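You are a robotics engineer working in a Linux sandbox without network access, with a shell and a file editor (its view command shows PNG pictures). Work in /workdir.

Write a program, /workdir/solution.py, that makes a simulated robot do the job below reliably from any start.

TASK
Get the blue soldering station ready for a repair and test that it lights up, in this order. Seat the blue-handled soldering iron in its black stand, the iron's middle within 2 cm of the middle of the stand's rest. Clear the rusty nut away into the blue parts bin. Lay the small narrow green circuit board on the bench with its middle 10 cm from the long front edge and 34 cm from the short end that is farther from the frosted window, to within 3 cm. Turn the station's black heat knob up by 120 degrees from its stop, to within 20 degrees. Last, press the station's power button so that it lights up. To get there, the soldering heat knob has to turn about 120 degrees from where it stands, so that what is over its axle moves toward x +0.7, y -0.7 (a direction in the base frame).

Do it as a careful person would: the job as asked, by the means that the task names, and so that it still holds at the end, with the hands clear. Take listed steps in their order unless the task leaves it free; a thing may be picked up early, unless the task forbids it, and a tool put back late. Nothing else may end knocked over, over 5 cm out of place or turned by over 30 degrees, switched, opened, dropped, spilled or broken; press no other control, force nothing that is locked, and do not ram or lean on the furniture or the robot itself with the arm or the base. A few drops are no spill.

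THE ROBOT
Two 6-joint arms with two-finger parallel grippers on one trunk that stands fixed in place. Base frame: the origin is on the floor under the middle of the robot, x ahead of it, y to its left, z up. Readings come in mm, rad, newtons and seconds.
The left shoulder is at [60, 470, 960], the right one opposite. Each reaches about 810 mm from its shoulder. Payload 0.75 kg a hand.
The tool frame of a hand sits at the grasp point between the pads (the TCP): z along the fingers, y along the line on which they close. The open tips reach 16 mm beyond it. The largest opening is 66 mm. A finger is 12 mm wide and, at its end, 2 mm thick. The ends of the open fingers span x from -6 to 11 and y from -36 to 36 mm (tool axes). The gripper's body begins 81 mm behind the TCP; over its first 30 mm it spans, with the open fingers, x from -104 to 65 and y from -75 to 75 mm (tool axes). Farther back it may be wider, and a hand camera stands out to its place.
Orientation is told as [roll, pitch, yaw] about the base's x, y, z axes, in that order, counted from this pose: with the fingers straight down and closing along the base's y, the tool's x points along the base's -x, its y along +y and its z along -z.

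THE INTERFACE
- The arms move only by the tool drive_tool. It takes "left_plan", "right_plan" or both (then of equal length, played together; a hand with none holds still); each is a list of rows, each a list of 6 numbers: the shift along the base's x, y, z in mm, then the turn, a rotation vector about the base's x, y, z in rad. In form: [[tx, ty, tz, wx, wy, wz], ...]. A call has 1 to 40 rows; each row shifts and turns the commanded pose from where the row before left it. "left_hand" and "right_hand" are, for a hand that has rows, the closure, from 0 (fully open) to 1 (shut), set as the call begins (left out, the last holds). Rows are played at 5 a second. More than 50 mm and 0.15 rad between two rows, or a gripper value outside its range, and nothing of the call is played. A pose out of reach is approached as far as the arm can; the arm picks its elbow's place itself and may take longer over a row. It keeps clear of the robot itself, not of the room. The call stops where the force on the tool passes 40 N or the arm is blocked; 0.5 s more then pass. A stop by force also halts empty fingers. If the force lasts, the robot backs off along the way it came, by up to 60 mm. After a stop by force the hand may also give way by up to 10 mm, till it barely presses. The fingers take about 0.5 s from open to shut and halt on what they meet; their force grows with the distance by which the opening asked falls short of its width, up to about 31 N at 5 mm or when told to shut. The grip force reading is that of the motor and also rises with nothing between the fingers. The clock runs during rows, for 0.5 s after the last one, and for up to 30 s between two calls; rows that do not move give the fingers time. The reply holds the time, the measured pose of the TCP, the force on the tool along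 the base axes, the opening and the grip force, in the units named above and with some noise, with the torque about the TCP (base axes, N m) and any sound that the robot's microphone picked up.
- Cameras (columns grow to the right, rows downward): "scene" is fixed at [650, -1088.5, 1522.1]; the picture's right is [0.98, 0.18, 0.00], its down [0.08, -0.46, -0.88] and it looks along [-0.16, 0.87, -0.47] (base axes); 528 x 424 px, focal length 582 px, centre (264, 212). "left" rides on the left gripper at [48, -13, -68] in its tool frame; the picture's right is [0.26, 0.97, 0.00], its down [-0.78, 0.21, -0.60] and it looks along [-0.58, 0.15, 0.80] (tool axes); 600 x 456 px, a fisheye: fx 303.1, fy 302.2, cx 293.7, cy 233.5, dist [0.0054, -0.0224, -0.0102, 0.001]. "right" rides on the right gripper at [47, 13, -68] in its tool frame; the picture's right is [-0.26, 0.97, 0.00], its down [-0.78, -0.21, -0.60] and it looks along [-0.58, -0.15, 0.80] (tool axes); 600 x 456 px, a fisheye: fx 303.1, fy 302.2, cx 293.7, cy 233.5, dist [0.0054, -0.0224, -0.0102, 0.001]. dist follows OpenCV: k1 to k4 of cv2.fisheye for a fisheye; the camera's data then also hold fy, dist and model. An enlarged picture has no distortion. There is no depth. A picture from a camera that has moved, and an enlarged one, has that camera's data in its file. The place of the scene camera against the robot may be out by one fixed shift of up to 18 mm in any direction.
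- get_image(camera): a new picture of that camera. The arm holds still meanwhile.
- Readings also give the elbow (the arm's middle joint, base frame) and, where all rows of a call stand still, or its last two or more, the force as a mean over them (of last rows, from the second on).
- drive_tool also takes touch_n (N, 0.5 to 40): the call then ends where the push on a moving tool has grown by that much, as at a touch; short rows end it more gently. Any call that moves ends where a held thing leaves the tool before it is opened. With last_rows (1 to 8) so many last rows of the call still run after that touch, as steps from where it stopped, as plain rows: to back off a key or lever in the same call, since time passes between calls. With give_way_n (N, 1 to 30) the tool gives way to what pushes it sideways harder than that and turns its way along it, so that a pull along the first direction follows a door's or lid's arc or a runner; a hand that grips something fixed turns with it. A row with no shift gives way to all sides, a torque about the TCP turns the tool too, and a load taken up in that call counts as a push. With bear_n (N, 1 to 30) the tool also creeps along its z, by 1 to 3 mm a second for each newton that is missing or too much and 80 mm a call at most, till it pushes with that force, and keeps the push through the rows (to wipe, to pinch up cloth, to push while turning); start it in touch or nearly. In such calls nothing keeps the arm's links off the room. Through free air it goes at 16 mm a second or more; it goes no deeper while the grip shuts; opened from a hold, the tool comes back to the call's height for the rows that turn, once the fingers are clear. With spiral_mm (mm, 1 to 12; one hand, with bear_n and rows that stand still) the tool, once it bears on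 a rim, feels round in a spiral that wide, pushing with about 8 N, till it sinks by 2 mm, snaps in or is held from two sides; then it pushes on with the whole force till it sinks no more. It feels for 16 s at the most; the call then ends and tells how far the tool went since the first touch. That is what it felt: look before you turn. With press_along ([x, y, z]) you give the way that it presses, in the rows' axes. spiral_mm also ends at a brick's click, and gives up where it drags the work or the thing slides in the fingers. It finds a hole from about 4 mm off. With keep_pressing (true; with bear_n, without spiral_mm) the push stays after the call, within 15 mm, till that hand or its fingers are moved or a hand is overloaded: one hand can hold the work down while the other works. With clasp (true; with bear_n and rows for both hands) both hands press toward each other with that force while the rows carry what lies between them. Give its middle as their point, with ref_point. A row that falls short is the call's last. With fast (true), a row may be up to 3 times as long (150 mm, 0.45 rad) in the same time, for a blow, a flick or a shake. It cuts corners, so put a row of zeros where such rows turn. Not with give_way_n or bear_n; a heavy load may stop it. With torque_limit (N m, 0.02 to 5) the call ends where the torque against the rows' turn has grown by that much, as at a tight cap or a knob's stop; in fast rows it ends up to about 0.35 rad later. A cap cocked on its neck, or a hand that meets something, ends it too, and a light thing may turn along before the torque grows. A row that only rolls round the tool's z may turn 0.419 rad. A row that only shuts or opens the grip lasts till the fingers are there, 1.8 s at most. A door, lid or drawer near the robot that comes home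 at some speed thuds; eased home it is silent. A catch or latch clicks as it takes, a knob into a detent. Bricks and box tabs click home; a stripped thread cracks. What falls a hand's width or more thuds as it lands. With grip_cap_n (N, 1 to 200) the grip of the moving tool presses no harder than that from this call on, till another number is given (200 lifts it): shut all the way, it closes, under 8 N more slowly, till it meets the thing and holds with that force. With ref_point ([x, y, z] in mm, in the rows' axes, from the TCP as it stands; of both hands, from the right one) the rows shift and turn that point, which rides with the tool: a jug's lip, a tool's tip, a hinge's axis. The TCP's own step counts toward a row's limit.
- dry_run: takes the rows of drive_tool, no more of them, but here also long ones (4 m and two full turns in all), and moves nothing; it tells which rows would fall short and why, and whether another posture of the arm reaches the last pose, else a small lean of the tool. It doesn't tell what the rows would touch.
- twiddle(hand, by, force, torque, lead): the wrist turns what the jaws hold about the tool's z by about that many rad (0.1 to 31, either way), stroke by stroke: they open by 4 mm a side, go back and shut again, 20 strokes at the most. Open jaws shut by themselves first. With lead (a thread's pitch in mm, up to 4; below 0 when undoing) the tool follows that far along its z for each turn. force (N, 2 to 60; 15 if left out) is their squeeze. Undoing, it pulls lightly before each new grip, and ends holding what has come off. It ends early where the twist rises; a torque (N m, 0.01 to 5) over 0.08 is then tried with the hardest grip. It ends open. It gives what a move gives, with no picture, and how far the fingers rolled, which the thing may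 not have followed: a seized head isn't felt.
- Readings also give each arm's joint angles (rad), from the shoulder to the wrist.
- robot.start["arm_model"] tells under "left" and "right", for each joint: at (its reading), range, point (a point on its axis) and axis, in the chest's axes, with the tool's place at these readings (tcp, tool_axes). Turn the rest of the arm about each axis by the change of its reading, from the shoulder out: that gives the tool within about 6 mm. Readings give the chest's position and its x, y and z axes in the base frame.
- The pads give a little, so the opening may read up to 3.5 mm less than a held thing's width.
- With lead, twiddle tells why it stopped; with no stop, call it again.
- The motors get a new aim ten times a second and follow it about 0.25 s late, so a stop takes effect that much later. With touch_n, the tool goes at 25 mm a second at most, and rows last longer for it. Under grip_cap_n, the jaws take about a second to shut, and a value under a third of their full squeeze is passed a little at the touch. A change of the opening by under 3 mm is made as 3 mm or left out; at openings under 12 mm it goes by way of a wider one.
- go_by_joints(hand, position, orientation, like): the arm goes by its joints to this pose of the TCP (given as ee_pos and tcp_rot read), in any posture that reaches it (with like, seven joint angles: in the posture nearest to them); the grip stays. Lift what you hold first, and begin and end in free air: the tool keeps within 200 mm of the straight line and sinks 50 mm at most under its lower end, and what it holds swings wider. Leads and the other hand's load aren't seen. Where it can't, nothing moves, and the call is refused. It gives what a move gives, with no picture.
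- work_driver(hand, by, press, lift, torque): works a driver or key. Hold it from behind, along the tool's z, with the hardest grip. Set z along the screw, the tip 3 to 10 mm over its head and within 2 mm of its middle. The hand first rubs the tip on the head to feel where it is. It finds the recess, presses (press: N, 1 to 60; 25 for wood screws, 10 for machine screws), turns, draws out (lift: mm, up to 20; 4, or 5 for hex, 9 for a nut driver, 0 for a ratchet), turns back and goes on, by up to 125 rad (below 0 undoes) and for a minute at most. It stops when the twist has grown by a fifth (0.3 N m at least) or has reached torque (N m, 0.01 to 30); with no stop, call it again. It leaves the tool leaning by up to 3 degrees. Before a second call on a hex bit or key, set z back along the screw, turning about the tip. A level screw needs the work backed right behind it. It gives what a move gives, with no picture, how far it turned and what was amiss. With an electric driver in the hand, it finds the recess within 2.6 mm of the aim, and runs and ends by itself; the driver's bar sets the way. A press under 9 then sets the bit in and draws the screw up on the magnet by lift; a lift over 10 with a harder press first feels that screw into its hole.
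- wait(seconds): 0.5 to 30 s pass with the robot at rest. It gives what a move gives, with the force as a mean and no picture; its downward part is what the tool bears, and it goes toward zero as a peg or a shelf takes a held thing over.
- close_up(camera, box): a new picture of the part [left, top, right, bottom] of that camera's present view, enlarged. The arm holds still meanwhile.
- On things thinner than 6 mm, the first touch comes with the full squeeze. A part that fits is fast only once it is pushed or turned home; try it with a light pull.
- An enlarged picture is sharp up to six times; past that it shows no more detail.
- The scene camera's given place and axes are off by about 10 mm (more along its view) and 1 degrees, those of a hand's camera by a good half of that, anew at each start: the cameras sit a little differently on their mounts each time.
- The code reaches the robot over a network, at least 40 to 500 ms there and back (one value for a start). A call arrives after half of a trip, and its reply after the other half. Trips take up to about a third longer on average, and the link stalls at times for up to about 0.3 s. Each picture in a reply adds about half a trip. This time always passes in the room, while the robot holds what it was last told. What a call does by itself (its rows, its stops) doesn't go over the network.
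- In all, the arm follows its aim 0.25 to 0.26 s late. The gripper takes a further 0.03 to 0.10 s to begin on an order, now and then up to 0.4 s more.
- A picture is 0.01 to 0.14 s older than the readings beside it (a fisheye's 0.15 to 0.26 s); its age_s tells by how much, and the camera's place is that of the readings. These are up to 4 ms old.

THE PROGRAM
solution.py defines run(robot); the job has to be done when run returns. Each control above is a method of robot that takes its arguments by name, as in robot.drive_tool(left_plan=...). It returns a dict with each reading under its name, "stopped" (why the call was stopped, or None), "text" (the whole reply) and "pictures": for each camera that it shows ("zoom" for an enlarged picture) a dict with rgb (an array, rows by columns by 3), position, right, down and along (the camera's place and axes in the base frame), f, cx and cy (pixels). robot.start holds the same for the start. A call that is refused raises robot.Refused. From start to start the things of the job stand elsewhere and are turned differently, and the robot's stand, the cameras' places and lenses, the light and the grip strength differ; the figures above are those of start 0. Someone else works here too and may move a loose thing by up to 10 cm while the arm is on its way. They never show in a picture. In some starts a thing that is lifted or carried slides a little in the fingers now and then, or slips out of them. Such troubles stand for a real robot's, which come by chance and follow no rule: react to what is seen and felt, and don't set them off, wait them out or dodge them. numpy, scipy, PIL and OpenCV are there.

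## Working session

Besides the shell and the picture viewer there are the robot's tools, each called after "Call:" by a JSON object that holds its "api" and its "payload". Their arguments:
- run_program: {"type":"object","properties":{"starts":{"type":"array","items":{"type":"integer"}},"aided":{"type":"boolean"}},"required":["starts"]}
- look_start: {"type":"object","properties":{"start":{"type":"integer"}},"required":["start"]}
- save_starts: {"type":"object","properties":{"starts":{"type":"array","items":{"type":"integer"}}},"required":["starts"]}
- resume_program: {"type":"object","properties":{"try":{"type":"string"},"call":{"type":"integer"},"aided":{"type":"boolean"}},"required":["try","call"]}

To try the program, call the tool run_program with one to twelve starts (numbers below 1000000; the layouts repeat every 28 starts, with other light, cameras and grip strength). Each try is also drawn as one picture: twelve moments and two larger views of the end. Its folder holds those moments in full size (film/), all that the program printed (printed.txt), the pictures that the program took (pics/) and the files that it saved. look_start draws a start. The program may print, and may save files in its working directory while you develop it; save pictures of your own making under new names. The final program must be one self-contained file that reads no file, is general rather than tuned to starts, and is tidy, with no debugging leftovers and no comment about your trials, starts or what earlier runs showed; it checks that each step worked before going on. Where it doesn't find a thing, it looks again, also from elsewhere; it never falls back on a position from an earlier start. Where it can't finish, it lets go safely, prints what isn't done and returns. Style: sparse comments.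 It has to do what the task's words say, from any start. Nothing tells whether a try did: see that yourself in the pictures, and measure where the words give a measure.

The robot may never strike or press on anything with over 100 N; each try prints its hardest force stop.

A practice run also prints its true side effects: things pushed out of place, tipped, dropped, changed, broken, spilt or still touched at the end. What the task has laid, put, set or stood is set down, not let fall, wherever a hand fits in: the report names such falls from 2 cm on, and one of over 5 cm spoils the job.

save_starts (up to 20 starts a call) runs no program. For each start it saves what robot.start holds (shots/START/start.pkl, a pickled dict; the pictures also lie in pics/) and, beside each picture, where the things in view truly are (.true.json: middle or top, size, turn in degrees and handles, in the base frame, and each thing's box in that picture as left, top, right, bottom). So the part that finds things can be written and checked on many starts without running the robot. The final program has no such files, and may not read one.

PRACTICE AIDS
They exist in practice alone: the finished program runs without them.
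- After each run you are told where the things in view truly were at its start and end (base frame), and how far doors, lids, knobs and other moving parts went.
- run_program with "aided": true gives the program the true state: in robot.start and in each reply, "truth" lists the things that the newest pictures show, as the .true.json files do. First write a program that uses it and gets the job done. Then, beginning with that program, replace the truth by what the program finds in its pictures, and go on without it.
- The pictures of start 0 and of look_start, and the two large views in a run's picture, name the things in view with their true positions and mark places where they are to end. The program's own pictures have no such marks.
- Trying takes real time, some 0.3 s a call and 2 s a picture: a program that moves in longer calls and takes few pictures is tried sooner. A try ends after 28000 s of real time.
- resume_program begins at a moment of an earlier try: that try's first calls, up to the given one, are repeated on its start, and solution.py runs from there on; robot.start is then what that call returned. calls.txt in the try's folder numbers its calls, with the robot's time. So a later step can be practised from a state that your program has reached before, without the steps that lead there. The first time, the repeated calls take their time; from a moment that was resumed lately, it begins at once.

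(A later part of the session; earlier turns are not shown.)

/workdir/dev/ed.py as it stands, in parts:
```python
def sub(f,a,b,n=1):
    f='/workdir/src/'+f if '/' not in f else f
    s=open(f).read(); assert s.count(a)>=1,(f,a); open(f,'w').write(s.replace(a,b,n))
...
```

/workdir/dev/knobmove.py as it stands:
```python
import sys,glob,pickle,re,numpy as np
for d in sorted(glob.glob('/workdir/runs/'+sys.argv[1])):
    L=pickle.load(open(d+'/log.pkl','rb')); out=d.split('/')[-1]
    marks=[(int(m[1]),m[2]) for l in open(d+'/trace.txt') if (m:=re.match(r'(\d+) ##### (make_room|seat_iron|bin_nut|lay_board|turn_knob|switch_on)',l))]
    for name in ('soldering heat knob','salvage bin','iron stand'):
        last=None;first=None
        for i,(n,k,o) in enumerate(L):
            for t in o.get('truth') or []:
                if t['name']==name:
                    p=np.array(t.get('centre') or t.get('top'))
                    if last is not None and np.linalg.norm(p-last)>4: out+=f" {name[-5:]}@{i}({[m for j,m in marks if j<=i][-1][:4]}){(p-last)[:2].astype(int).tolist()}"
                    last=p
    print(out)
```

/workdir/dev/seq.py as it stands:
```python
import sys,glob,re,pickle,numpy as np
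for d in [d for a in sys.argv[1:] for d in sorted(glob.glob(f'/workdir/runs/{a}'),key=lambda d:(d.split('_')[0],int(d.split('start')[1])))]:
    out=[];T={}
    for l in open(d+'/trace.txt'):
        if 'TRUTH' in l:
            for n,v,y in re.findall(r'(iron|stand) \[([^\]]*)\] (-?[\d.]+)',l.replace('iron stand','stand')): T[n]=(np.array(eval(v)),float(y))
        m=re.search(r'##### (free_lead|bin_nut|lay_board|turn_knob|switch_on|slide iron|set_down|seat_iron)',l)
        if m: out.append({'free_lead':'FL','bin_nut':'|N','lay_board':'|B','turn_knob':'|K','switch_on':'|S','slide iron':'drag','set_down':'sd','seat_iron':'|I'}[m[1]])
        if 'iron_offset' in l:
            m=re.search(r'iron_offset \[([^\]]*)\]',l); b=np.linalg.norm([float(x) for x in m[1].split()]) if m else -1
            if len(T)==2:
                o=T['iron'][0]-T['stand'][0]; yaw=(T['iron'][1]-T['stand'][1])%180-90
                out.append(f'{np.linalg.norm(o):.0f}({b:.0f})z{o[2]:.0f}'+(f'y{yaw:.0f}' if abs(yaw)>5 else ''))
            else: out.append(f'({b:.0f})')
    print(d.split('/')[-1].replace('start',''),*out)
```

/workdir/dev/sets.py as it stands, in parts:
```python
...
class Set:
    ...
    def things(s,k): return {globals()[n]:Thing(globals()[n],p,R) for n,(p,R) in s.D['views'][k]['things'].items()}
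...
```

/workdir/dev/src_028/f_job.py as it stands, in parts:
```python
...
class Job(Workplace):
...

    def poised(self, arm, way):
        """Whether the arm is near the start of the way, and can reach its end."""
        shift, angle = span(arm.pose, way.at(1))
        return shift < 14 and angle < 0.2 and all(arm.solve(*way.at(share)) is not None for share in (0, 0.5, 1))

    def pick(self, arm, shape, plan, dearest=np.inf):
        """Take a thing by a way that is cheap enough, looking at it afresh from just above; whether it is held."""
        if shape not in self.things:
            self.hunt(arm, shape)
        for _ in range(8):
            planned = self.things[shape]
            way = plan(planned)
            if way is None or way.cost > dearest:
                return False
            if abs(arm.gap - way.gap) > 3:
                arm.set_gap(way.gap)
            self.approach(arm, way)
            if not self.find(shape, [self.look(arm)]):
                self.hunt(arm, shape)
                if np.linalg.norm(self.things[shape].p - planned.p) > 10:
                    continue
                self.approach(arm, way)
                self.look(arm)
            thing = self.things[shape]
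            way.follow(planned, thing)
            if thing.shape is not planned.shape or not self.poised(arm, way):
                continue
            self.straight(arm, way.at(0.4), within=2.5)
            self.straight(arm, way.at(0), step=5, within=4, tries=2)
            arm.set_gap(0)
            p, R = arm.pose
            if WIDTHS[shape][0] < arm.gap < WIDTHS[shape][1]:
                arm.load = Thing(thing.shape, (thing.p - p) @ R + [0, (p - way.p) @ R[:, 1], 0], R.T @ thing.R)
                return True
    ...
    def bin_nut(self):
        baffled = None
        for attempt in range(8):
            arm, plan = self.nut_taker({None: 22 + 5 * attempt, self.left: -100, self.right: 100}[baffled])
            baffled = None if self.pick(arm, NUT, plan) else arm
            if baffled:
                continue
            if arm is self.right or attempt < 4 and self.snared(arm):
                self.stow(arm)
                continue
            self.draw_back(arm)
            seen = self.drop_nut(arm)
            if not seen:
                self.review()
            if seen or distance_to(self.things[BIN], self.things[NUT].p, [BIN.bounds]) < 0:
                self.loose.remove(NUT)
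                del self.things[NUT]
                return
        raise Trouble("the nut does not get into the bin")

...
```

```bash
cd /workdir && python3 - <<'E'
import sys; sys.path.insert(0,'dev')
from ed import *
sub('f_job.py','def poised(self, arm, way):','def poised(self, arm, way, askew=0.2):')
sub('f_job.py','return shift < 14 and angle < 0.2 and','return shift < 14 and angle < askew and')
sub('f_job.py','''        for _ in range(8):
            planned = self.things[shape]''','''        for attempt in range(8):
            planned = self.things[shape]''')
sub('f_job.py','if thing.shape is not planned.shape or not self.poised(arm, way):','if thing.shape is not planned.shape or not self.poised(arm, way, 0.2 + 0.05 * attempt):')
E
dev/build.sh; cat src/d_arm.py; cat src/b_view.py; cat src/a_kin.py
```

```text
# ---------------------------------------------------------------- arms

LOWER, UPPER_LIMIT = np.array([-2.5, -1.5, 0.33, -2.6, 0.25, -2.9]), np.array([2.5, 1.19, 2.7, 2.6, 2.16, 2.9])
OPEN = 66.0


def eased(n):
    t = np.arange(1, n + 1) / n
    return 0.4 * t + 0.6 * t * t * (3 - 2 * t)


def span(first, second):
    """Distance and angle between two poses."""
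    return np.linalg.norm(first[0] - second[0]), np.linalg.norm(rotvec(first[1] @ second[1].T))


class Arm:
    """Moves to true poses: it allows for the joints' offsets, found by the camera, and for their friction."""

    def __init__(self, robot, side):
        self.robot, self.side = robot, side
        self.camera = Camera(robot.start["pictures"][side], read_pose(side, robot.start))
        self.clicks = 0
        self.note(robot.start)
        self.aim, self.adrift, self.closure = self.read, True, 0.0
        self.offset, self.doubt, self.checked_at = np.zeros(6), offset_doubt(side, self.read, 0.06, 8), self.read
        self.load = None

    def note(self, reply):
        self.read = ik(self.side, *read_pose(self.side, reply))
        self.gap, self.squeeze = reply[self.side + "_finger_gap"], reply[self.side + "_finger_force"]
        self.clicks += str(reply.get("heard")).count("click")

    @property
    def q(self):
        return self.read + self.offset

    @property
    def pose(self):
        return fk(self.side, self.q)

    def solve(self, p, R):
        q = ik(self.side, np.asarray(p, float), R)
        return q if q is not None and (q - self.offset > LOWER).all() and (q - self.offset < UPPER_LIMIT).all() else None

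    def slack(self, q):
        """By how much each joint stays above its command when it last moved up, and when it last moved down."""
        lever = sum(np.hypot(*(p - SHOULDER[self.side])[:2]) for p in chain(self.side, q)[:3]) / 300
        return np.array([[-2.6, 3.5 * lever - 9.4, 2, -2, -2, -3], [2.6, 8.6 * lever + 10.6, 14, 2, 4, 3]]) / 1000

    def drive(self, aims, **options):
        """Command these joint angles in turn. Returns why the arm stopped short, or None."""
        poses = [fk(self.side, self.aim)]
        for start, end in zip([self.aim, *aims], aims):
            shift, angle = span(fk(self.side, start), fk(self.side, end))
            poses += [fk(self.side, q) for q in np.linspace(start, end, 2 + int(max(shift / 45, angle / 0.13)))[1:]]
        poses += [poses[-1]] * 2
        rows = [[*map(float, b[0] - a[0]), *map(float, rotvec(b[1] @ a[1].T))] for a, b in zip(poses, poses[1:])]
        for k in range(0, len(rows), 40):
            reply = self.robot.drive_tool(**{self.side + "_plan": rows[k:k + 40], self.side + "_hand": self.closure}, **options)
            self.note(reply)
            if reply["stopped"] or "out of reach" in reply["text"]:
                self.aim, self.adrift = self.read - 0.7 * self.slack(self.read).mean(0), True
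                return reply["stopped"] or "out of reach"
        self.aim = aims[-1]
        return None

    def follow(self, path, within=np.inf, tries=4, **options):
        """Go through these true joint angles, and correct till the TCP is within that many mm of the last."""
        path, stops, bias = np.array(path), 0, np.zeros(6)
        while tries:
            q, lag, aims = self.read, self.read - self.aim, []
            for target in path - self.offset:
                limits = self.slack(target) + bias
                lag, q = np.clip(lag - 8 * (target - q), *limits), target
                aims.append(target - lag)
            stopped = self.drive(aims, **options)
            if stopped:
                # In a stretched arm friction alone can read as too much force, so such a stop earns a few more tries.
                stops += 1
                if stops > 4 or self.read[2] > 0.76 or "passed its limit" not in stopped:
                    return stopped
                path, within = path[np.linalg.norm(path - self.q, axis=1).argmin():], min(within, 4)
                continue
            pinned, error = np.isclose(lag, limits).any(0), span(self.pose, fk(self.side, path[-1]))[0]
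            if self.adrift:
                # After a stop the command is not known; the way the arm comes to rest tells it.
                self.aim, self.adrift = self.aim + pinned * (self.read - q), error > 3 or not pinned[1]
            else:
                bias = bias + 0.7 * pinned * (self.read - q)
            if error < within:
                break
            path, tries = path[-1:], tries - 1
        return None

    def glide(self, start, end, step=25):
        shift, angle = span(fk(self.side, start), fk(self.side, end))
        n = 1 + int(1.3 * max(shift / step, angle / 0.1, np.abs(end - start).max() / 0.13))
        return list(start + eased(n)[:, None] * (end - start))

    def line(self, start, end, step=8):
        """Joint angles along the straight way between two poses, or None if some are out of reach."""
        shift, angle = span(start, end)
        swing = rotvec(end[1] @ start[1].T)
        path = [self.solve(start[0] + t * (end[0] - start[0]), Rotation.from_rotvec(t * swing).as_matrix() @ start[1])
                for t in eased(1 + int(max(shift / step, angle / 0.06)))]
        return None if any(q is None for q in path) else path

    def jump(self, p, R):
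        angles = Rotation.from_matrix(R @ DOWN).as_euler("xyz")
        self.robot.go_by_joints(hand=self.side, position=[*map(float, p)], orientation=[*map(float, angles)])
        self.note(self.robot.wait(seconds=0.5))
        self.aim, self.adrift = ik(self.side, np.asarray(p, float), R), False

    def set_gap(self, gap):
        self.closure = float(np.clip(1 - gap / OPEN, 0, 1))
        self.drive([self.aim] * 3)

    def snap(self):
        return self.robot.get_image(camera=self.side)["pictures"][self.side]["rgb"], self.read, self.gap

    def calibrate(self, shots):
        images = [shot[0] for shot in shots]
        self.camera.learn_tint(images)
        return self.camera.calibrate(images, np.mean([shot[2] for shot in shots]))

    def view(self, shot):
        return View(self.side, self.camera, *shot, self.offset)


def padded(low, high, radius):
    """Balls that fill a box: centres and radii."""
    axes = []
    for a, b in zip(low, high):
        inset = min(radius, (b - a) / 2)
        axes.append(np.linspace(a + inset, b - inset, 1 + int(np.ceil((b - a - 2 * inset) / (1.3 * radius + 2)))))
    return np.array([(*centre, radius) for centre in itertools.product(*axes)])


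@functools.lru_cache(maxsize=None)
def hand_balls(side, gap):
    y = 13 if side == "right" else -13
    balls = [padded((-23, -75, -96), (31, 75, -70), 11), [(54, y, -78, 13), (38, y, -85, 12)],
             padded((-112, -24, -135), (-64, 24, -93), 14), padded((-64, -24, -135), (22, 24, -98), 17),
             [(0, 0, z, 32) for z in (-150, -175, -200)]]
    for z in (15, 12, 8, 3, -3, -10, -18, -27, -37, -48, -60):
        x0, x1, y0, y1 = (np.interp(-z, -FINGER[:, 0], column) for column in FINGER.T[1:])
        slab = padded((x0, y0 + gap / 2, z), (x1, y1 + gap / 2, z), min((y1 - y0) / 2, 7))
        balls += [slab, slab * [1, -1, 1, 1]]
    return np.concatenate(balls)


# ---------------------------------------------------------------- cameras

# Cross-sections of a finger in the tool frame: z, x from, x to, y from, y to (y counted from the pad).
FINGER = np.array([[16, -0.4, 9.5, 0, 1.5], [-32, -17, 18.5, 4.2, 23.4], [-52, -27, 27.5, 6, 26], [-70, -27, 27, 7.5, 26]])
FINGERTIP = np.array([[15.1, 14.5, -14], [9.5, 0.2, 16], [-0.4, 0, 16], [-10.6, 2.6, -14]])
MAP_ORIGIN, MAP_SIZE = np.array([120.0, -620.0]), (800, 900)


def blur(image, sigma):
    return cv2.GaussianBlur(np.asarray(image, np.float32), (0, 0), sigma)


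def morph(mask, op, size):
    kernel = cv2.getStructuringElement(cv2.MORPH_ELLIPSE, (size, size))
    return cv2.morphologyEx(mask.astype(np.uint8), op, kernel) > 0


def wire(corners, n=5):
    """Points along all lines between the corners, since a fisheye bends them."""
    return np.concatenate([np.linspace(a, b, n) for a, b in itertools.combinations(np.asarray(corners, float), 2)])


class Camera:
    """A hand's fisheye: its lens, its place on the hand and the colour in which it sees the bench."""

    def __init__(self, picture, tool):
        self.f = np.array([picture["f"], picture["fy"]])
        self.centre = np.array([picture["cx"], picture["cy"]])
        self.angle = np.linspace(0, 1.45, 300)
        self.radius = self.angle * np.polyval([*picture["dist"][::-1], 1], self.angle**2)
        height, width = picture["rgb"].shape[:2]
        grid = np.dstack(np.meshgrid(np.arange(width), np.arange(height)))
        self.disc = np.linalg.norm((grid - self.centre) / self.f, axis=2) < 1.02
        axes = Rotation.from_matrix(np.c_[picture["right"], picture["down"], picture["along"]]).as_matrix()
        self.p, self.R = tool[1].T @ (picture["position"] - tool[0]), tool[1].T @ axes
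        self.tint = None

    def pixel(self, X):
        r = np.hypot(X[..., 0], X[..., 1]) + 1e-9
        scale = np.interp(np.arctan2(r, X[..., 2]), self.angle, self.radius, right=4) / r
        return self.centre + self.f * X[..., :2] * scale[..., None]

    def ray(self, pixel):
        xy = (pixel - self.centre) / self.f
        r = np.linalg.norm(xy, axis=-1, keepdims=True) + 1e-9
        angle = np.interp(r, self.radius, self.angle)
        return np.concatenate([np.sin(angle) * xy / r, np.cos(angle)], -1)

    def calibrate(self, images, gap):
        """Fit the mount to the open fingers, the only thing that is dark in all the images."""
        light = np.max([blur(image.max(2), 0.7) for image in images], 0)
        level = (np.percentile(light[100:330, 100:500], 10) + np.median(light[100:200, 200:400])) / 2
        dark = np.zeros(light.shape, np.uint8)
        dark[40:330, 60:540] = morph(light < level, cv2.MORPH_OPEN, 3)[40:330, 60:540]
        contours = sorted(cv2.findContours(dark, cv2.RETR_EXTERNAL, cv2.CHAIN_APPROX_NONE)[0], key=cv2.contourArea)[-2:]
        tips = []
        for contour, s in zip(sorted((c[:, 0] for c in contours), key=lambda c: c[:, 0].mean()), (-1, 1)):
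            apex = contour[np.argmax(contour @ [-s, -0.9])]
            model = (FINGERTIP + [0, gap / 2, 0]) * [1, s, 1]
            model = np.array([np.interp(np.linspace(0, 3, 10), range(4), axis) for axis in model.T]).T
            tips.append((contour[np.linalg.norm(contour - apex, axis=1) < 62], model))

        def mount(x):
            return self.p + x[:3], Rotation.from_rotvec(x[3:] / 100).as_matrix() @ self.R

        def misfit(x):
            p, R = mount(x)
            out = []
            for seen, model in tips:
                line = self.pixel((model - p) @ R)
                step, off = np.diff(line, axis=0), seen[:, None] - line[:-1]
                off = off - np.clip((off * step).sum(-1) / (step**2).sum(-1), 0, 1)[..., None] * step
                signed = np.linalg.norm(off, axis=-1) * np.sign(off[..., 0] * step[:, 1] - off[..., 1] * step[:, 0])
                out.append(signed[np.arange(len(seen)), np.abs(signed).argmin(1)])
            return np.concatenate(out + [x[:3] * 0.6, x[3:] * 3])

        fit = least_squares(misfit, least_squares(misfit, np.zeros(6)).x, loss="soft_l1")
        if len(tips) < 2 or np.median(np.abs(fit.fun)) > 1:
            return False
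        self.p, self.R = mount(fit.x)
        return True

    def learn_tint(self, images):
        rgb = np.concatenate([blur(image, 1.5)[self.disc][::7] for image in images]) + 2
        rgb = rgb[rgb[:, 1] > 0.6 * np.percentile(rgb[:, 1], 90)]
        chroma = np.log(rgb[:, [0, 2]] / rgb[:, [1]])
        warmth = chroma[:, 0] - chroma[:, 1]
        self.tint = np.median(chroma[warmth > np.percentile(warmth, 75)], 0)
        for _ in range(5):
            self.tint = np.median(chroma[np.linalg.norm(chroma - self.tint, axis=1) < 0.08], 0)

    def fingers(self, gap):
        mask = np.zeros(self.disc.shape, np.uint8)
        for s, k in itertools.product((-1, 1), range(len(FINGER) - 1)):
            corners = [(x, s * (gap / 2 + y), c[0]) for c in FINGER[k:k + 2] for x in c[1:3] for y in c[3:5]]
            outline = cv2.convexHull(self.pixel((wire(corners) - self.p) @ self.R).astype(np.int32))
            cv2.fillConvexPoly(mask, outline, 1)
        return morph(mask, cv2.MORPH_DILATE, 9)


def offset_doubt(side, q, angle, shift):
    """Covariance of joint offsets that turn the hand by about that angle, yet shift the TCP only that far."""
    J = np.array([(fk(side, q + e)[0] - fk(side, q)[0]) / 1e-5 for e in np.eye(6) * 1e-5]).T
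    return np.linalg.inv(np.eye(6) / angle**2 + J.T @ J / shift**2)


class View:
    """A picture with its colours told relative to the bench's wood, and the pose it was taken from."""

    def __init__(self, side, camera, image, q, gap, offset):
        self.side, self.camera, self.image, self.q, self.gap = side, camera, image, q, gap
        rgb = blur(image, 0.8) + 2
        self.red, self.blue = np.moveaxis(np.log(rgb[..., [0, 2]] / rgb[..., [1]]) - camera.tint, 2, 0).astype(np.float32)
        woody = (np.abs(blur(self.red, 1.5)) < 0.09) & (np.abs(blur(self.blue, 1.5)) < 0.11) & camera.disc
        fingers = camera.fingers(gap)
        sample = rgb[..., 1][woody & ~fingers]
        self.light = np.log(rgb[..., 1] / (np.median(sample) if len(sample) > 2000 else 150))
        self.wood = woody & (self.light > -0.6)
        self.seen = camera.disc & ~(fingers & ~morph(self.wood, cv2.MORPH_OPEN, 5))
        self.colours = colours(self)
        self.place(offset)

    def pose(self, offset):
        p, R = fk(self.side, self.q + offset)
        return p + R @ self.camera.p, R @ self.camera.R

    def place(self, offset):
        self.offset = offset
        self.p, self.R = self.pose(offset)

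    def pixel(self, X):
        return self.camera.pixel((X - self.p) @ self.R)

    def sample(self, image, X):
        """Values of the image where the points X appear; zero outside the picture."""
        px = np.rint(self.pixel(X)).astype(int)
        x, y = px[..., 0], px[..., 1]
        inside = (x >= 0) & (y >= 0) & (x < image.shape[1]) & (y < image.shape[0])
        return image[y * inside, x * inside] * inside

    def grain(self):
        """The wood's grain seen from above at 1 mm a pixel, and how well each pixel is seen."""
        axes = [MAP_ORIGIN[i] + np.arange(1.5, MAP_SIZE[i], 4) for i in (0, 1)]
        X = np.dstack(np.meshgrid(*axes, [TOP]))
        px = cv2.resize(self.pixel(X).astype(np.float32), MAP_SIZE)
        footprint = ((X - self.p) ** 2).sum(-1) / (self.p[2] - TOP) / self.camera.f[0]
        footprint = cv2.resize(footprint.astype(np.float32), MAP_SIZE)
        thin = self.light < cv2.morphologyEx(self.light, cv2.MORPH_CLOSE, np.ones((7, 7))) - 0.35
        clean = morph(self.wood & self.seen & ~thin, cv2.MORPH_ERODE, 7).astype(np.uint8)
        mask = (cv2.remap(clean, px, None, cv2.INTER_NEAREST) * (footprint < 3)).astype(np.float32)
        flat = cv2.remap(self.light, px, None, cv2.INTER_LINEAR) * mask
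        fine, coarse = (blur(flat, s) / (blur(mask, s) + 1e-4) for s in (1, 4))
        return np.clip((fine - coarse) * mask, -0.05, 0.05), mask / np.maximum(footprint, 0.7) ** 2


def match_grain(first, second, reach, half=20):
    """Patches of the first grain found again in the second: places in both, and the weight of the match."""
    shared = cv2.blur(((first[1] > 0) & (second[1] > 0)).astype(np.float32), (2 * half + 1,) * 2)
    m, found = half + reach + 1, []
    for y, x in np.argwhere(shared[m:-m:half, m:-m:half] > 0.55) * half + m:
        score = cv2.matchTemplate(second[0][y - m:y + m + 1, x - m:x + m + 1],
                                  first[0][y - half:y + half + 1, x - half:x + half + 1], cv2.TM_CCOEFF_NORMED)
        _, best, _, (i, j) = cv2.minMaxLoc(score[1:-1, 1:-1])
        n = score[j:j + 3, i:i + 3].astype(float)
        twist = (n[2, 2] + n[0, 0] - n[0, 2] - n[2, 0]) / 4
        sharp = -np.array([[n[1, 2] + n[1, 0] - 2 * best, twist], [twist, n[2, 1] + n[0, 1] - 2 * best]])
        if best > 0.4 and n.max() <= best and np.linalg.det(sharp) > 1e-5:
            shift = np.clip(np.linalg.solve(sharp, [n[1, 2] - n[1, 0], n[2, 1] - n[0, 1]]) / 2, -1, 1) + [i - reach, j - reach]
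            weight = np.linalg.cholesky(sharp * 6 / (1.05 - best)).T
            found.append([*(MAP_ORIGIN + [x, y]), *(MAP_ORIGIN + [x, y] + shift), *weight.ravel()])
    found = np.reshape(found, (-1, 8))
    return found[:, :2], found[:, 2:4], found[:, 4:].reshape(-1, 2, 2)


def align(views, cov, reaches, bench=None):
    """Find the joint offsets at which the views' grain agrees, with each other or with the bench's map.

    Returns their covariance and the share of patches that agree."""
    prior = np.concatenate([view.offset for view in views])
    x, info = prior.copy(), np.linalg.inv(cov)

    def rays(view, xy):
        return (np.c_[xy, np.full(len(xy), TOP)] - view.p) @ view.R

    def land(pose, ray):
        ray = ray @ pose[1].T
        return pose[0][:2] + ray[:, :2] * (TOP - pose[0][2]) / ray[:, 2:]

    def misfit(x):
        poses = [view.pose(offset) for view, offset in zip(views, x.reshape(-1, 6))]
        out = []
        for a, b, ray_a, ray_b, weight in links:
            gap = land(poses[a], ray_a) - (land(poses[b], ray_b) if b is not None else ray_b)
            scale = np.mean([(views[k].p[2] - TOP) / (poses[k][0][2] - TOP) for k in (a, b) if k is not None])
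            out.append(np.einsum("nij,nj->ni", weight, gap) * scale)
        return np.concatenate(out)

    for reach in reaches:
        grains, links = [view.grain() for view in views], []
        for a, view in enumerate(views):
            for b in [None] if bench else range(a):
                here, there, weight = match_grain(grains[a], bench or grains[b], reach)
                links.append((a, b, rays(view, here), there if bench else rays(views[b], there), weight))
        if sum(len(link[2]) for link in links) < 8:
            return cov, 0.0
        for spread in np.geomspace(reach / 2, max(reach / 12, 0.8), 8):
            r = misfit(x)
            J = np.array([(misfit(x + e) - r).ravel() / 1e-5 for e in np.eye(len(x)) * 1e-5]).T
            trust = np.repeat(1 / (1 + (r**2).sum(1) / spread**2) ** 2, 2) / spread**2
            H = J.T @ (J * trust[:, None]) + info
            x = x - np.linalg.solve(H, J.T @ (trust * r.ravel()) + info @ (x - prior))
        for view, offset in zip(views, x.reshape(-1, 6)):
            view.place(offset)
    return np.linalg.inv(H), np.mean(np.linalg.norm(misfit(x), axis=1) < 1.2)


def merge_grain(views):
    grains = [view.grain() for view in views]
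    weight = sum(w for _, w in grains)
    return sum(g * w for g, w in grains) / (weight + 1e-6), weight
"""Ready the soldering station: iron into its stand, nut into the bin, board to its place, heat up, power on."""
import contextlib
import copy
import functools
import itertools

import cv2
import numpy as np
from scipy.optimize import least_squares
from scipy.sparse.csgraph import connected_components, minimum_spanning_tree
from scipy.spatial import cKDTree
from scipy.spatial.transform import Rotation

TOP = 900.0
UP = np.array([0.0, 0.0, 1.0])


class Trouble(Exception):
    pass


def unit(v):
    return np.asarray(v, float) / np.linalg.norm(v)


def degrees(first, last, step):
    return np.radians(np.arange(first, last + step / 2, step))


def bearing(v):
    return np.arctan2(v[1], v[0])


def turn(axis, angle):
    return Rotation.from_rotvec(unit(axis) * angle).as_matrix()


def rotvec(R):
    return Rotation.from_matrix(R).as_rotvec()


def rx(a):
    c, s = np.cos(a), np.sin(a)
    return np.array([[1, 0, 0], [0, c, -s], [0, s, c]])


def ry(a):
    c, s = np.cos(a), np.sin(a)
    return np.array([[c, 0, s], [0, 1, 0], [-s, 0, c]])


def rz(a):
    c, s = np.cos(a), np.sin(a)
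    return np.array([[c, -s, 0], [s, c, 0], [0, 0, 1]])


# ---------------------------------------------------------------- kinematics

DOWN = np.diag([-1.0, 1.0, -1.0])
SHOULDER = {"left": np.array([60, 470, 960.0]), "right": np.array([60, -470, 960.0])}
UPPER, KINK, FORE, HAND = np.hypot(60, 300), np.arctan2(60, 300), 300.0, 199.8


def hand_rot(heading, tilt=0.0):
    return rz(heading) @ ry(-tilt) @ DOWN


def chain(side, q):
    """Elbow, wrist, TCP and tool axes."""
    elbow = SHOULDER[side] + rz(q[0]) @ ry(q[1] + KINK) @ [0, 0, UPPER]
    fore = rz(q[0]) @ ry(q[1] + q[2] - np.pi / 2)
    wrist = elbow + fore[:, 0] * FORE
    R = fore @ rx(q[3]) @ ry(q[4]) @ rx(q[5]) @ ry(np.pi / 2)
    return elbow, wrist, wrist + R[:, 2] * HAND, R


def fk(side, q):
    return chain(side, q)[2:]


def ik(side, p, R):
    w = p - R[:, 2] * HAND - SHOULDER[side]
    cos = (w @ w - UPPER**2 - FORE**2) / (2 * UPPER * FORE)
    if cos >= 1:
        return None
    bend, q0 = np.arccos(cos), np.arctan2(w[1], w[0])
    q1 = np.arctan2(np.hypot(w[0], w[1]), w[2]) - np.arctan2(FORE * np.sin(bend), UPPER + FORE * cos) - KINK
    M = (rz(q0) @ ry(q1 + bend + KINK - np.pi / 2)).T @ R @ ry(-np.pi / 2)
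    return np.array([q0, q1, bend + KINK, np.arctan2(M[1, 0], -M[2, 0]),
                     np.arccos(np.clip(M[0, 0], -1, 1)), np.arctan2(M[0, 1], M[0, 2])])


def nearest(side, p, R):
    """Joint angles for this pose, drawn in toward the shoulder if the arm is too short."""
    w = p - R[:, 2] * HAND - SHOULDER[side]
    return ik(side, p - w * max(0, 1 - (UPPER + FORE - 3) / np.linalg.norm(w)), R)


def read_pose(side, reply):
    R = Rotation.from_euler("xyz", reply[side + "_tcp_rot"]).as_matrix() @ DOWN
    return np.array(reply[side + "_ee_pos"], float), R
```

Call:
{"api": "run_program", "payload": {"starts": [130,113,116,121,126,128,131,137,139,140,142,145], "aided": true}}

```text
start 130: the program ran to its end; ended at 557 s after 250 calls; force stops 0; side effects: none; picture: runs/029_start130/film.png
truly, at the start (base frame, mm): soldering iron middle [642.0, -229.0, 911.0], turned -45.0 degrees; iron stand top [459.0, -15.0, 931.0], turned -42.0 degrees; rusty nut middle [434.0, 105.0, 906.0], turned -65.0 degrees; salvage bin middle [636.0, 184.0, 962.0], turned 135.0 degrees; green circuit board middle [348.0, 4.0, 903.0], turned 45.0 degrees; test bench top top [1054.0, -318.0, 900.0], turned -45.0 degrees; soldering heat knob middle [706.0, -38.0, 926.0], turned to 0.0 degrees (shut 0.0, open 240.0); soldering station power button middle [668.0, 9.0, 926.0], slid to -0.0 (shut 0.0, open 2.0)
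truly, at the end (base frame, mm): soldering iron middle [451.0, -24.0, 938.0], turned -131.0 degrees; iron stand top [459.0, -14.0, 931.0], turned -42.0 degrees; rusty nut middle [663.0, 127.0, 910.0], turned -15.0 degrees; salvage bin middle [639.0, 181.0, 963.0], turned 135.0 degrees; green circuit board middle [610.0, -184.0, 903.0], turned 45.0 degrees; soldering heat knob middle [704.0, -38.0, 926.0], turned to 111.7 degrees (shut 0.0, open 240.0); soldering station power button middle [666.0, 9.0, 926.0], slid to -0.0 (shut 0.0, open 2.0)
truly, parts that move: soldering heat knob turns from 0 (shut) to 240 (open) degrees: 0 at the start, 0 to 111.7 on the way, 111.7 at the end; soldering station power button slides from 0 (shut) to 2 (open) mm: -0 at the start, -0 to 1.3 on the way, -0 at the end; left test bench drawer slides from 0 (shut) to 415 (open) mm: 0 at the start, 0 to 0 on the way, 0 at the end

start 113: the program ran to its end; ended at 591 s after 257 calls; force stops 0; side effects: none; picture: runs/029_start113/film.png
truly, at the start (base frame, mm): soldering iron middle [604.0, -278.0, 911.0], turned -45.0 degrees; iron stand top [404.0, -146.0, 931.0], turned -8.0 degrees; rusty nut middle [407.0, 53.0, 906.0], turned -155.0 degrees; salvage bin middle [589.0, 168.0, 962.0], turned 128.0 degrees; green circuit board middle [321.0, -13.0, 903.0], turned 45.0 degrees; soldering heat knob middle [671.0, -73.0, 926.0], turned to 0.0 degrees (shut 0.0, open 240.0); soldering station power button middle [632.0, -27.0, 926.0], slid to -0.0 (shut 0.0, open 2.0); soldering iron stand middle [408.0, -117.0, 924.0], turned -8.0 degrees; soldering iron lead middle [530.0, -125.0, 907.0]
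truly, at the end (base frame, mm): soldering iron middle [403.0, -158.0, 936.0], turned -98.0 degrees; iron stand top [404.0, -146.0, 931.0], turned -8.0 degrees; rusty nut middle [616.0, 134.0, 910.0], turned 154.0 degrees; salvage bin middle [589.0, 167.0, 963.0], turned 128.0 degrees; green circuit board middle [569.0, -222.0, 903.0], turned 45.0 degrees; soldering heat knob middle [670.0, -73.0, 926.0], turned to 122.2 degrees (shut 0.0, open 240.0); soldering station power button middle [632.0, -26.0, 926.0], slid to -0.0 (shut 0.0, open 2.0); soldering iron stand middle [408.0, -116.0, 924.0], turned -8.0 degrees
truly, parts that move: soldering heat knob turns from 0 (shut) to 240 (open) degrees: 0 at the start, 0 to 122.2 on the way, 122.2 at the end; soldering station power button slides from 0 (shut) to 2 (open) mm: -0 at the start, -0 to 1.5 on the way, -0 at the end; left test bench drawer slides from 0 (shut) to 415 (open) mm: 0 at the start, 0 to 0 on the way, 0 at the end

start 116: the program ran to its end; ended at 453 s after 189 calls; force stops 0; side effects: none; picture: runs/029_start116/film.png
truly, at the start (base frame, mm): soldering iron middle [620.0, -302.0, 911.0], turned -44.0 degrees; iron stand top [436.0, -192.0, 931.0], turned -31.0 degrees; rusty nut middle [396.0, -40.0, 906.0], turned -173.0 degrees; salvage bin middle [566.0, 113.0, 962.0], turned 135.0 degrees; green circuit board middle [339.0, -93.0, 903.0], turned 45.0 degrees; test bench top top [983.0, -389.0, 900.0], turned -45.0 degrees; soldering heat knob middle [635.0, -109.0, 926.0], turned to 0.0 degrees (shut 0.0, open 240.0); soldering station power button middle [597.0, -62.0, 926.0], slid to -0.0 (shut 0.0, open 2.0); soldering iron stand middle [452.0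, -166.0, 924.0], turned -31.0 degrees; soldering iron lead middle [459.0, -88.0, 917.0]
truly, at the end (base frame, mm): soldering iron middle [432.0, -203.0, 937.0], turned -118.0 degrees; iron stand top [436.0, -192.0, 931.0], turned -31.0 degrees; rusty nut middle [595.0, 77.0, 910.0], turned 135.0 degrees; salvage bin middle [564.0, 112.0, 963.0], turned 135.0 degrees; green circuit board middle [538.0, -257.0, 903.0], turned 44.0 degrees; soldering heat knob middle [635.0, -109.0, 926.0], turned to 118.9 degrees (shut 0.0, open 240.0); soldering station power button middle [597.0, -62.0, 926.0], slid to -0.0 (shut 0.0, open 2.0); soldering iron stand middle [452.0, -166.0, 924.0], turned -31.0 degrees
truly, parts that move: soldering heat knob turns from 0 (shut) to 240 (open) degrees: 0 at the start, 0 to 118.9 on the way, 118.9 at the end; soldering station power button slides from 0 (shut) to 2 (open) mm: -0 at the start, -0 to 1.5 on the way, -0 at the end; left test bench drawer slides from 0 (shut) to 415 (open) mm: 0 at the start, 0 to 0 on the way, 0 at the end

start 121: the program ran to its end; ended at 693 s after 257 calls; force stops 0; side effects: none; picture: runs/029_start121/film.png
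truly, at the start (base frame, mm): soldering iron middle [666.0, -244.0, 911.0], turned -45.0 degrees; iron stand top [388.0, -196.0, 931.0], turned -29.0 degrees; rusty nut middle [392.0, -62.0, 906.0], turned 122.0 degrees; salvage bin middle [566.0, 113.0, 962.0], turned 135.0 degrees; green circuit board middle [311.0, -35.0, 903.0], turned 45.0 degrees; soldering heat knob middle [635.0, -109.0, 926.0], turned to 0.0 degrees (shut 0.0, open 240.0); soldering station power button middle [597.0, -62.0, 926.0], slid to -0.0 (shut 0.0, open 2.0); soldering iron stand middle [403.0, -170.0, 924.0], turned -29.0 degrees; soldering iron lead middle [476.0, -95.0, 909.0]
truly, at the end (base frame, mm): soldering iron middle [382.0, -208.0, 936.0], turned -119.0 degrees; iron stand top [388.0, -197.0, 931.0], turned -29.0 degrees; rusty nut middle [595.0, 88.0, 910.0], turned 160.0 degrees; salvage bin middle [566.0, 113.0, 963.0], turned 135.0 degrees; green circuit board middle [536.0, -257.0, 903.0], turned 44.0 degrees; soldering heat knob middle [638.0, -107.0, 926.0], turned to 120.4 degrees (shut 0.0, open 240.0); soldering station power button middle [599.0, -61.0, 926.0], slid to -0.0 (shut 0.0, open 2.0); soldering iron stand middle [402.0, -171.0, 924.0], turned -29.0 degrees
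truly, parts that move: soldering heat knob turns from 0 (shut) to 240 (open) degrees: 0 at the start, 0 to 120.4 on the way, 120.4 at the end; soldering station power button slides from 0 (shut) to 2 (open) mm: -0 at the start, -0 to 1 on the way, -0 at the end; left test bench drawer slides from 0 (shut) to 415 (open) mm: 0 at the start, 0 to 0 on the way, 0 at the end; bench lamp switch slides from 0 (shut) to 2 (open) mm: -0 at the start, -0 to -0 on the way, -0 at the end

start 126: the program ran to its end; ended at 477 s after 207 calls; force stops 0; side effects: none; picture: runs/029_start126/film.png
truly, at the start (base frame, mm): soldering iron middle [563.0, -388.0, 911.0], turned -45.0 degrees; iron stand top [416.0, -136.0, 931.0], turned -60.0 degrees; rusty nut middle [395.0, -45.0, 906.0], turned 89.0 degrees; salvage bin middle [539.0, 126.0, 962.0], turned -37.0 degrees; green circuit board middle [327.0, -14.0, 903.0], turned 45.0 degrees; soldering heat knob middle [635.0, -109.0, 926.0], turned to 0.0 degrees (shut 0.0, open 240.0); soldering station power button middle [597.0, -62.0, 926.0], slid to -0.0 (shut 0.0, open 2.0); soldering iron stand middle [442.0, -121.0, 924.0], turned -60.0 degrees; soldering iron lead middle [470.0, -164.0, 904.0]
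truly, at the end (base frame, mm): soldering iron middle [405.0, -142.0, 936.0], turned -151.0 degrees; iron stand top [416.0, -136.0, 931.0], turned -60.0 degrees; rusty nut middle [574.0, 98.0, 910.0], turned 112.0 degrees; salvage bin middle [538.0, 124.0, 963.0], turned -37.0 degrees; green circuit board middle [539.0, -254.0, 903.0], turned 45.0 degrees; soldering heat knob middle [635.0, -109.0, 926.0], turned to 116.6 degrees (shut 0.0, open 240.0); soldering station power button middle [597.0, -62.0, 926.0], slid to -0.0 (shut 0.0, open 2.0); soldering iron stand middle [442.0, -121.0, 924.0], turned -60.0 degrees; soldering iron lead middle [481.0, -82.0, 922.0]
truly, parts that move: soldering heat knob turns from 0 (shut) to 240 (open) degrees: 0 at the start, 0 to 116.6 on the way, 116.6 at the end; soldering station power button slides from 0 (shut) to 2 (open) mm: -0 at the start, -0 to 1.3 on the way, -0 at the end; left test bench drawer slides from 0 (shut) to 415 (open) mm: 0 at the start, 0 to 0 on the way, 0 at the end

start 128: the program ran to its end; ended at 652 s after 259 calls; force stops 0; side effects: none; picture: runs/029_start128/film.png
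truly, at the start (base frame, mm): soldering iron middle [530.0, -343.0, 911.0], turned -45.0 degrees; iron stand top [400.0, -141.0, 931.0], turned 139.0 degrees; rusty nut middle [457.0, -61.0, 906.0], turned 38.0 degrees; salvage bin middle [566.0, 113.0, 962.0], turned 135.0 degrees; green circuit board middle [383.0, -57.0, 903.0], turned 45.0 degrees; soldering heat knob middle [635.0, -109.0, 926.0], turned to 0.0 degrees (shut 0.0, open 240.0); soldering station power button middle [597.0, -62.0, 926.0], slid to -0.0 (shut 0.0, open 2.0); soldering iron stand middle [380.0, -164.0, 924.0], turned 139.0 degrees; soldering iron lead middle [445.0, -162.0, 904.0]
truly, at the end (base frame, mm): soldering iron middle [394.0, -152.0, 938.0], turned -128.0 degrees; iron stand top [398.0, -145.0, 931.0], turned 139.0 degrees; rusty nut middle [610.0, 78.0, 910.0], turned -69.0 degrees; salvage bin middle [566.0, 113.0, 963.0], turned 135.0 degrees; green circuit board middle [538.0, -259.0, 903.0], turned 46.0 degrees; soldering heat knob middle [636.0, -109.0, 926.0], turned to 121.0 degrees (shut 0.0, open 240.0); soldering station power button middle [597.0, -63.0, 926.0], slid to -0.0 (shut 0.0, open 2.0); soldering iron stand middle [378.0, -168.0, 924.0], turned 139.0 degrees; soldering iron lead middle [453.0, -66.0, 924.0]
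truly, parts that move: soldering heat knob turns from 0 (shut) to 240 (open) degrees: 0 at the start, 0 to 121 on the way, 121 at the end; soldering station power button slides from 0 (shut) to 2 (open) mm: -0 at the start, -0 to 1.5 on the way, -0 at the end; left test bench drawer slides from 0 (shut) to 415 (open) mm: 0 at the start, 0 to 0 on the way, 0 at the end

start 131: the program ran to its end; ended at 618 s after 281 calls; force stops 1, the hardest at 40 N; side effects: none; picture: runs/029_start131/film.png
truly, at the start (base frame, mm): soldering iron middle [576.0, -301.0, 911.0], turned -44.0 degrees; iron stand top [487.0, -20.0, 931.0], turned -106.0 degrees; rusty nut middle [388.0, 44.0, 906.0], turned 20.0 degrees; salvage bin middle [600.0, 188.0, 962.0], turned 135.0 degrees; green circuit board middle [329.0, -47.0, 903.0], turned 45.0 degrees; soldering heat knob middle [671.0, -73.0, 926.0], turned to 0.0 degrees (shut 0.0, open 240.0); soldering station power button middle [632.0, -27.0, 926.0], slid to -0.0 (shut 0.0, open 2.0); soldering iron lead middle [465.0, -92.0, 906.0]; soldering iron stand middle [516.0, -28.0, 924.0], turned -106.0 degrees
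truly, at the end (base frame, mm): soldering iron middle [491.0, -15.0, 939.0], turned -10.0 degrees; iron stand top [493.0, -18.0, 931.0], turned -106.0 degrees; rusty nut middle [636.0, 155.0, 910.0], turned 15.0 degrees; salvage bin middle [600.0, 188.0, 963.0], turned 135.0 degrees; green circuit board middle [573.0, -221.0, 903.0], turned 14.0 degrees; soldering heat knob middle [671.0, -73.0, 926.0], turned to 119.5 degrees (shut 0.0, open 240.0); soldering station power button middle [633.0, -27.0, 926.0], slid to -0.0 (shut 0.0, open 2.0); soldering iron lead middle [439.0, -41.0, 919.0]
truly, parts that move: soldering heat knob turns from 0 (shut) to 240 (open) degrees: 0 at the start, 0 to 119.7 on the way, 119.5 at the end; soldering station power button slides from 0 (shut) to 2 (open) mm: -0 at the start, -0 to 0.7 on the way, -0 at the end; left test bench drawer slides from 0 (shut) to 415 (open) mm: 0 at the start, 0 to 0 on the way, 0 at the end

start 137: the program ran to its end; ended at 480 s after 191 calls; force stops 0; side effects: none; picture: runs/029_start137/film.png
truly, at the start (base frame, mm): soldering iron middle [526.0, -350.0, 911.0], turned -45.0 degrees; iron stand top [402.0, -152.0, 931.0], turned -51.0 degrees; rusty nut middle [421.0, 15.0, 906.0], turned -59.0 degrees; salvage bin middle [564.0, 146.0, 962.0], turned 130.0 degrees; green circuit board middle [352.0, 28.0, 903.0], turned 45.0 degrees; soldering heat knob middle [635.0, -109.0, 926.0], turned to 0.0 degrees (shut 0.0, open 240.0); soldering station power button middle [597.0, -62.0, 926.0], slid to -0.0 (shut 0.0, open 2.0); soldering iron stand middle [426.0, -133.0, 924.0], turned -51.0 degrees; soldering iron lead middle [471.0, -134.0, 903.0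]
truly, at the end (base frame, mm): soldering iron middle [395.0, -161.0, 938.0], turned -137.0 degrees; iron stand top [402.0, -152.0, 931.0], turned -51.0 degrees; rusty nut middle [594.0, 114.0, 910.0], turned -82.0 degrees; salvage bin middle [563.0, 146.0, 963.0], turned 130.0 degrees; green circuit board middle [539.0, -254.0, 903.0], turned 45.0 degrees; soldering heat knob middle [640.0, -110.0, 926.0], turned to 124.3 degrees (shut 0.0, open 240.0); soldering station power button middle [600.0, -65.0, 926.0], slid to -0.0 (shut 0.0, open 2.0); soldering iron stand middle [426.0, -133.0, 924.0], turned -51.0 degrees
truly, parts that move: soldering heat knob turns from 0 (shut) to 240 (open) degrees: 0 at the start, 0 to 124.3 on the way, 124.3 at the end; soldering station power button slides from 0 (shut) to 2 (open) mm: -0 at the start, -0 to 1.4 on the way, -0 at the end; left test bench drawer slides from 0 (shut) to 415 (open) mm: 0 at the start, 0 to 0 on the way, 0 at the end

start 139: the program ran to its end; ended at 796 s after 321 calls; force stops 0; side effects: none; picture: runs/029_start139/film.png
truly, at the start (base frame, mm): soldering iron middle [571.0, -389.0, 911.0], turned -45.0 degrees; iron stand top [388.0, -169.0, 931.0], turned 153.0 degrees; rusty nut middle [460.0, -55.0, 906.0], turned -32.0 degrees; salvage bin middle [566.0, 42.0, 962.0], turned 135.0 degrees; green circuit board middle [310.0, -121.0, 903.0], turned 45.0 degrees; soldering heat knob middle [635.0, -179.0, 926.0], turned to 0.0 degrees (shut 0.0, open 240.0); soldering station power button middle [597.0, -133.0, 926.0], slid to -0.0 (shut 0.0, open 2.0); soldering iron stand middle [374.0, -196.0, 924.0], turned 153.0 degrees; soldering iron lead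 middle [492.0, -231.0, 908.0]
truly, at the end (base frame, mm): soldering iron middle [382.0, -169.0, 936.0], turned -116.0 degrees; iron stand top [386.0, -163.0, 931.0], turned 155.0 degrees; rusty nut middle [613.0, 10.0, 914.0], turned -20.0 degrees; salvage bin middle [572.0, 42.0, 963.0], turned 136.0 degrees; green circuit board middle [538.0, -327.0, 903.0], turned 44.0 degrees; soldering heat knob middle [638.0, -179.0, 926.0], turned to 114.6 degrees (shut 0.0, open 240.0); soldering station power button middle [599.0, -132.0, 926.0], slid to -0.0 (shut 0.0, open 2.0); soldering iron stand middle [374.0, -190.0, 924.0], turned 155.0 degrees; soldering iron lead middle [450.0, -124.0, 943.0]
truly, parts that move: soldering heat knob turns from 0 (shut) to 240 (open) degrees: 0 at the start, 0 to 114.6 on the way, 114.6 at the end; soldering station power button slides from 0 (shut) to 2 (open) mm: -0 at the start, -0 to 0.6 on the way, -0 at the end

start 140: the program ran to its end; ended at 544 s after 234 calls; force stops 0; side effects: none; picture: runs/029_start140/film.png
truly, at the start (base frame, mm): soldering iron middle [568.0, -285.0, 911.0], turned -44.0 degrees; iron stand top [514.0, -97.0, 931.0], turned -107.0 degrees; rusty nut middle [449.0, -9.0, 906.0], turned 21.0 degrees; salvage bin middle [628.0, 146.0, 962.0], turned 123.0 degrees; green circuit board middle [405.0, -1.0, 903.0], turned 45.0 degrees; test bench top top [1054.0, -389.0, 900.0], turned -45.0 degrees; soldering heat knob middle [706.0, -108.0, 926.0], turned to 0.0 degrees (shut 0.0, open 240.0); soldering station power button middle [668.0, -62.0, 926.0], slid to -0.0 (shut 0.0, open 2.0)
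truly, at the end (base frame, mm): soldering iron middle [524.0, -97.0, 936.0], turned -16.0 degrees; iron stand top [517.0, -95.0, 931.0], turned -107.0 degrees; rusty nut middle [656.0, 105.0, 910.0], turned 61.0 degrees; salvage bin middle [628.0, 145.0, 963.0], turned 123.0 degrees; green circuit board middle [606.0, -260.0, 903.0], turned 45.0 degrees; soldering heat knob middle [706.0, -108.0, 926.0], turned to 118.1 degrees (shut 0.0, open 240.0); soldering station power button middle [667.0, -62.0, 926.0], slid to -0.0 (shut 0.0, open 2.0); soldering iron stand middle [545.0, -104.0, 924.0], turned -107.0 degrees
truly, parts that move: soldering heat knob turns from 0 (shut) to 240 (open) degrees: 0 at the start, 0 to 118.1 on the way, 118.1 at the end; soldering station power button slides from 0 (shut) to 2 (open) mm: -0 at the start, -0 to 0.5 on the way, -0 at the end; left test bench drawer slides from 0 (shut) to 415 (open) mm: 0 at the start, 0 to 0 on the way, 0 at the end

start 142: the program ran to its end; ended at 734 s after 303 calls; force stops 6, the hardest at 40 N; side effects: none; picture: runs/029_start142/film.png
truly, at the start (base frame, mm): soldering iron middle [695.0, -148.0, 911.0], turned -45.0 degrees; iron stand top [418.0, -145.0, 931.0], turned -44.0 degrees; rusty nut middle [491.0, -4.0, 906.0], turned -72.0 degrees; salvage bin middle [598.0, 112.0, 962.0], turned -43.0 degrees; green circuit board middle [363.0, -110.0, 903.0], turned 45.0 degrees; soldering heat knob middle [706.0, -109.0, 926.0], turned to 0.0 degrees (shut 0.0, open 240.0); soldering station power button middle [668.0, -62.0, 926.0], slid to -0.0 (shut 0.0, open 2.0); soldering iron stand middle [439.0, -124.0, 924.0], turned -44.0 degrees
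truly, at the end (base frame, mm): soldering iron middle [410.0, -154.0, 936.0], turned -134.0 degrees; iron stand top [418.0, -145.0, 931.0], turned -44.0 degrees; rusty nut middle [630.0, 86.0, 910.0], turned -9.0 degrees; salvage bin middle [598.0, 112.0, 963.0], turned -43.0 degrees; green circuit board middle [601.0, -260.0, 903.0], turned 179.0 degrees; soldering heat knob middle [706.0, -109.0, 926.0], turned to 119.2 degrees (shut 0.0, open 240.0); soldering station power button middle [667.0, -62.0, 926.0], slid to -0.0 (shut 0.0, open 2.0); soldering iron stand middle [439.0, -124.0, 924.0], turned -44.0 degrees; soldering iron lead middle [511.0, -82.0, 931.0]
truly, parts that move: soldering heat knob turns from 0 (shut) to 240 (open) degrees: 0 at the start, 0 to 119.2 on the way, 119.2 at the end; soldering station power button slides from 0 (shut) to 2 (open) mm: -0 at the start, -0 to 1.5 on the way, -0 at the end; left test bench drawer slides from 0 (shut) to 415 (open) mm: 0 at the start, 0 to 0 on the way, 0 at the end

start 145: the program ran to its end; ended at 603 s after 232 calls; force stops 0; side effects: none; picture: runs/029_start145/film.png
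truly, at the start (base frame, mm): soldering iron middle [533.0, -244.0, 911.0], turned -45.0 degrees; iron stand top [394.0, -109.0, 931.0], turned -55.0 degrees; rusty nut middle [449.0, 27.0, 906.0], turned -42.0 degrees; salvage bin middle [566.0, 113.0, 962.0], turned 135.0 degrees; green circuit board middle [317.0, -91.0, 903.0], turned 45.0 degrees; test bench top top [983.0, -389.0, 900.0], turned -45.0 degrees; soldering heat knob middle [635.0, -109.0, 926.0], turned to 0.0 degrees (shut 0.0, open 240.0); soldering station power button middle [597.0, -62.0, 926.0], slid to -0.0 (shut 0.0, open 2.0); soldering iron stand middle [419.0, -92.0, 924.0], turned -55.0 degrees; soldering iron lead middle [430.0, -53.0, 908.0]
truly, at the end (base frame, mm): soldering iron middle [387.0, -115.0, 936.0], turned -143.0 degrees; iron stand top [394.0, -109.0, 931.0], turned -55.0 degrees; rusty nut middle [599.0, 82.0, 910.0], turned -59.0 degrees; salvage bin middle [566.0, 113.0, 963.0], turned 135.0 degrees; green circuit board middle [536.0, -258.0, 903.0], turned 47.0 degrees; soldering iron stand middle [419.0, -92.0, 924.0], turned -55.0 degrees
truly, parts that move: soldering heat knob turns from 0 (shut) to 240 (open) degrees: 0 at the start, 0 to 118.5 on the way, 118.5 at the end; soldering station power button slides from 0 (shut) to 2 (open) mm: -0 at the start, -0 to 1.3 on the way, -0 at the end; left test bench drawer slides from 0 (shut) to 415 (open) mm: 0 at the start, 0 to 0 on the way, 0 at the end
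```

```bash
cd /workdir && python3 dev/seq.py '029*' 2>&1 | cut -c1-420; python3 dev/knobmove.py '029*' | cut -c1-200; for d in runs/029_*; do echo $d $(wc -c < $d/printed.txt); done
```

```text
029_113 sd 240(239)z-20y53 sd 240(239)z-20y53 |I 13(12)z5 |N 13(12)z5 |B 13(12)z5 |K 13(13)z5 |S 13(13)z5
029_116 |I 12(13)z5 |N 12(12)z5 |B 12(12)z5 |K 13(13)z6 |S 13(13)z6
029_121 sd 283(282)z-20y74 sd 283(282)z-20y74 |I 13(13)z5 |N 13(13)z5 |B 13(12)z5 |K 13(12)z5 |S 13(12)z5
029_126 |I 13(12)z5 |N 13(12)z5 |B 13(13)z5 |K 13(13)z5 |S 13(14)z5
029_128 sd 241(239)z-20y86 sd 241(240)z-20y86 |I sd 241(239)z-20y89 11(11)z7 |N 11(11)z7 |B 11(11)z7 |K 11(11)z7 |S 11(12)z7
029_130 sd 282(282)z-20y87 |I 15(15)z7 |N 15(15)z7 |B 15(15)z7 |K 15(14)z7 |S 15(15)z7
029_131 sd 295(291)z-20y-28 sd 295(292)z-20y-28 |I 9(9)z5 |N 9(9)z5 |B 9(9)z5 |K 9(10)z5 |S 9(9)z8y6
029_137 |I 11(12)z5 |N 11(11)z5 |B 11(12)z5 |K 13(12)z7 |S 13(13)z7
029_139 sd 287(286)z-20y72 sd 287(285)z-20y72 |I 9(10)z5 |N sd 9(9)z5 9(11)z5 9(11)z5 |B 9(11)z5 |K 9(10)z5 |S 9(10)z5
029_140 sd 197(195)z-20y-27 |I 9(11)z5 |N 9(11)z5 |B 9(9)z5 |K 9(10)z5 |S 9(9)z5
029_142 sd 278(277)z-20y89 sd 278(278)z-20y89 |I 190(191)z-20y85 13(12)z5 |N 13(13)z5 |B 13(13)z5 |K 13(13)z5 |S 13(12)z5
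029_145 sd 195(195)z-20y-80 |I 11(11)z6 |N 11(9)z6 |B 11(10)z6 |K 10(10)z5 |S 10(10)z5
029_start113
029_start116
029_start121
029_start126
029_start128 stand@121(seat)[-2, -4]
029_start130
029_start131 stand@104(seat)[6, 2]
029_start137
029_start139 e bin@122(bin_)[5, 0] stand@93(seat)[0, 8]
029_start140 stand@78(seat)[5, 0]
029_start142
029_start145
runs/029_start113 0
runs/029_start116 0
runs/029_start121 0
runs/029_start126 0
runs/029_start128 0
runs/029_start130 0
runs/029_start131 0
runs/029_start137 0
runs/029_start139 0
runs/029_start140 0
runs/029_start142 0
runs/029_start145 0
```

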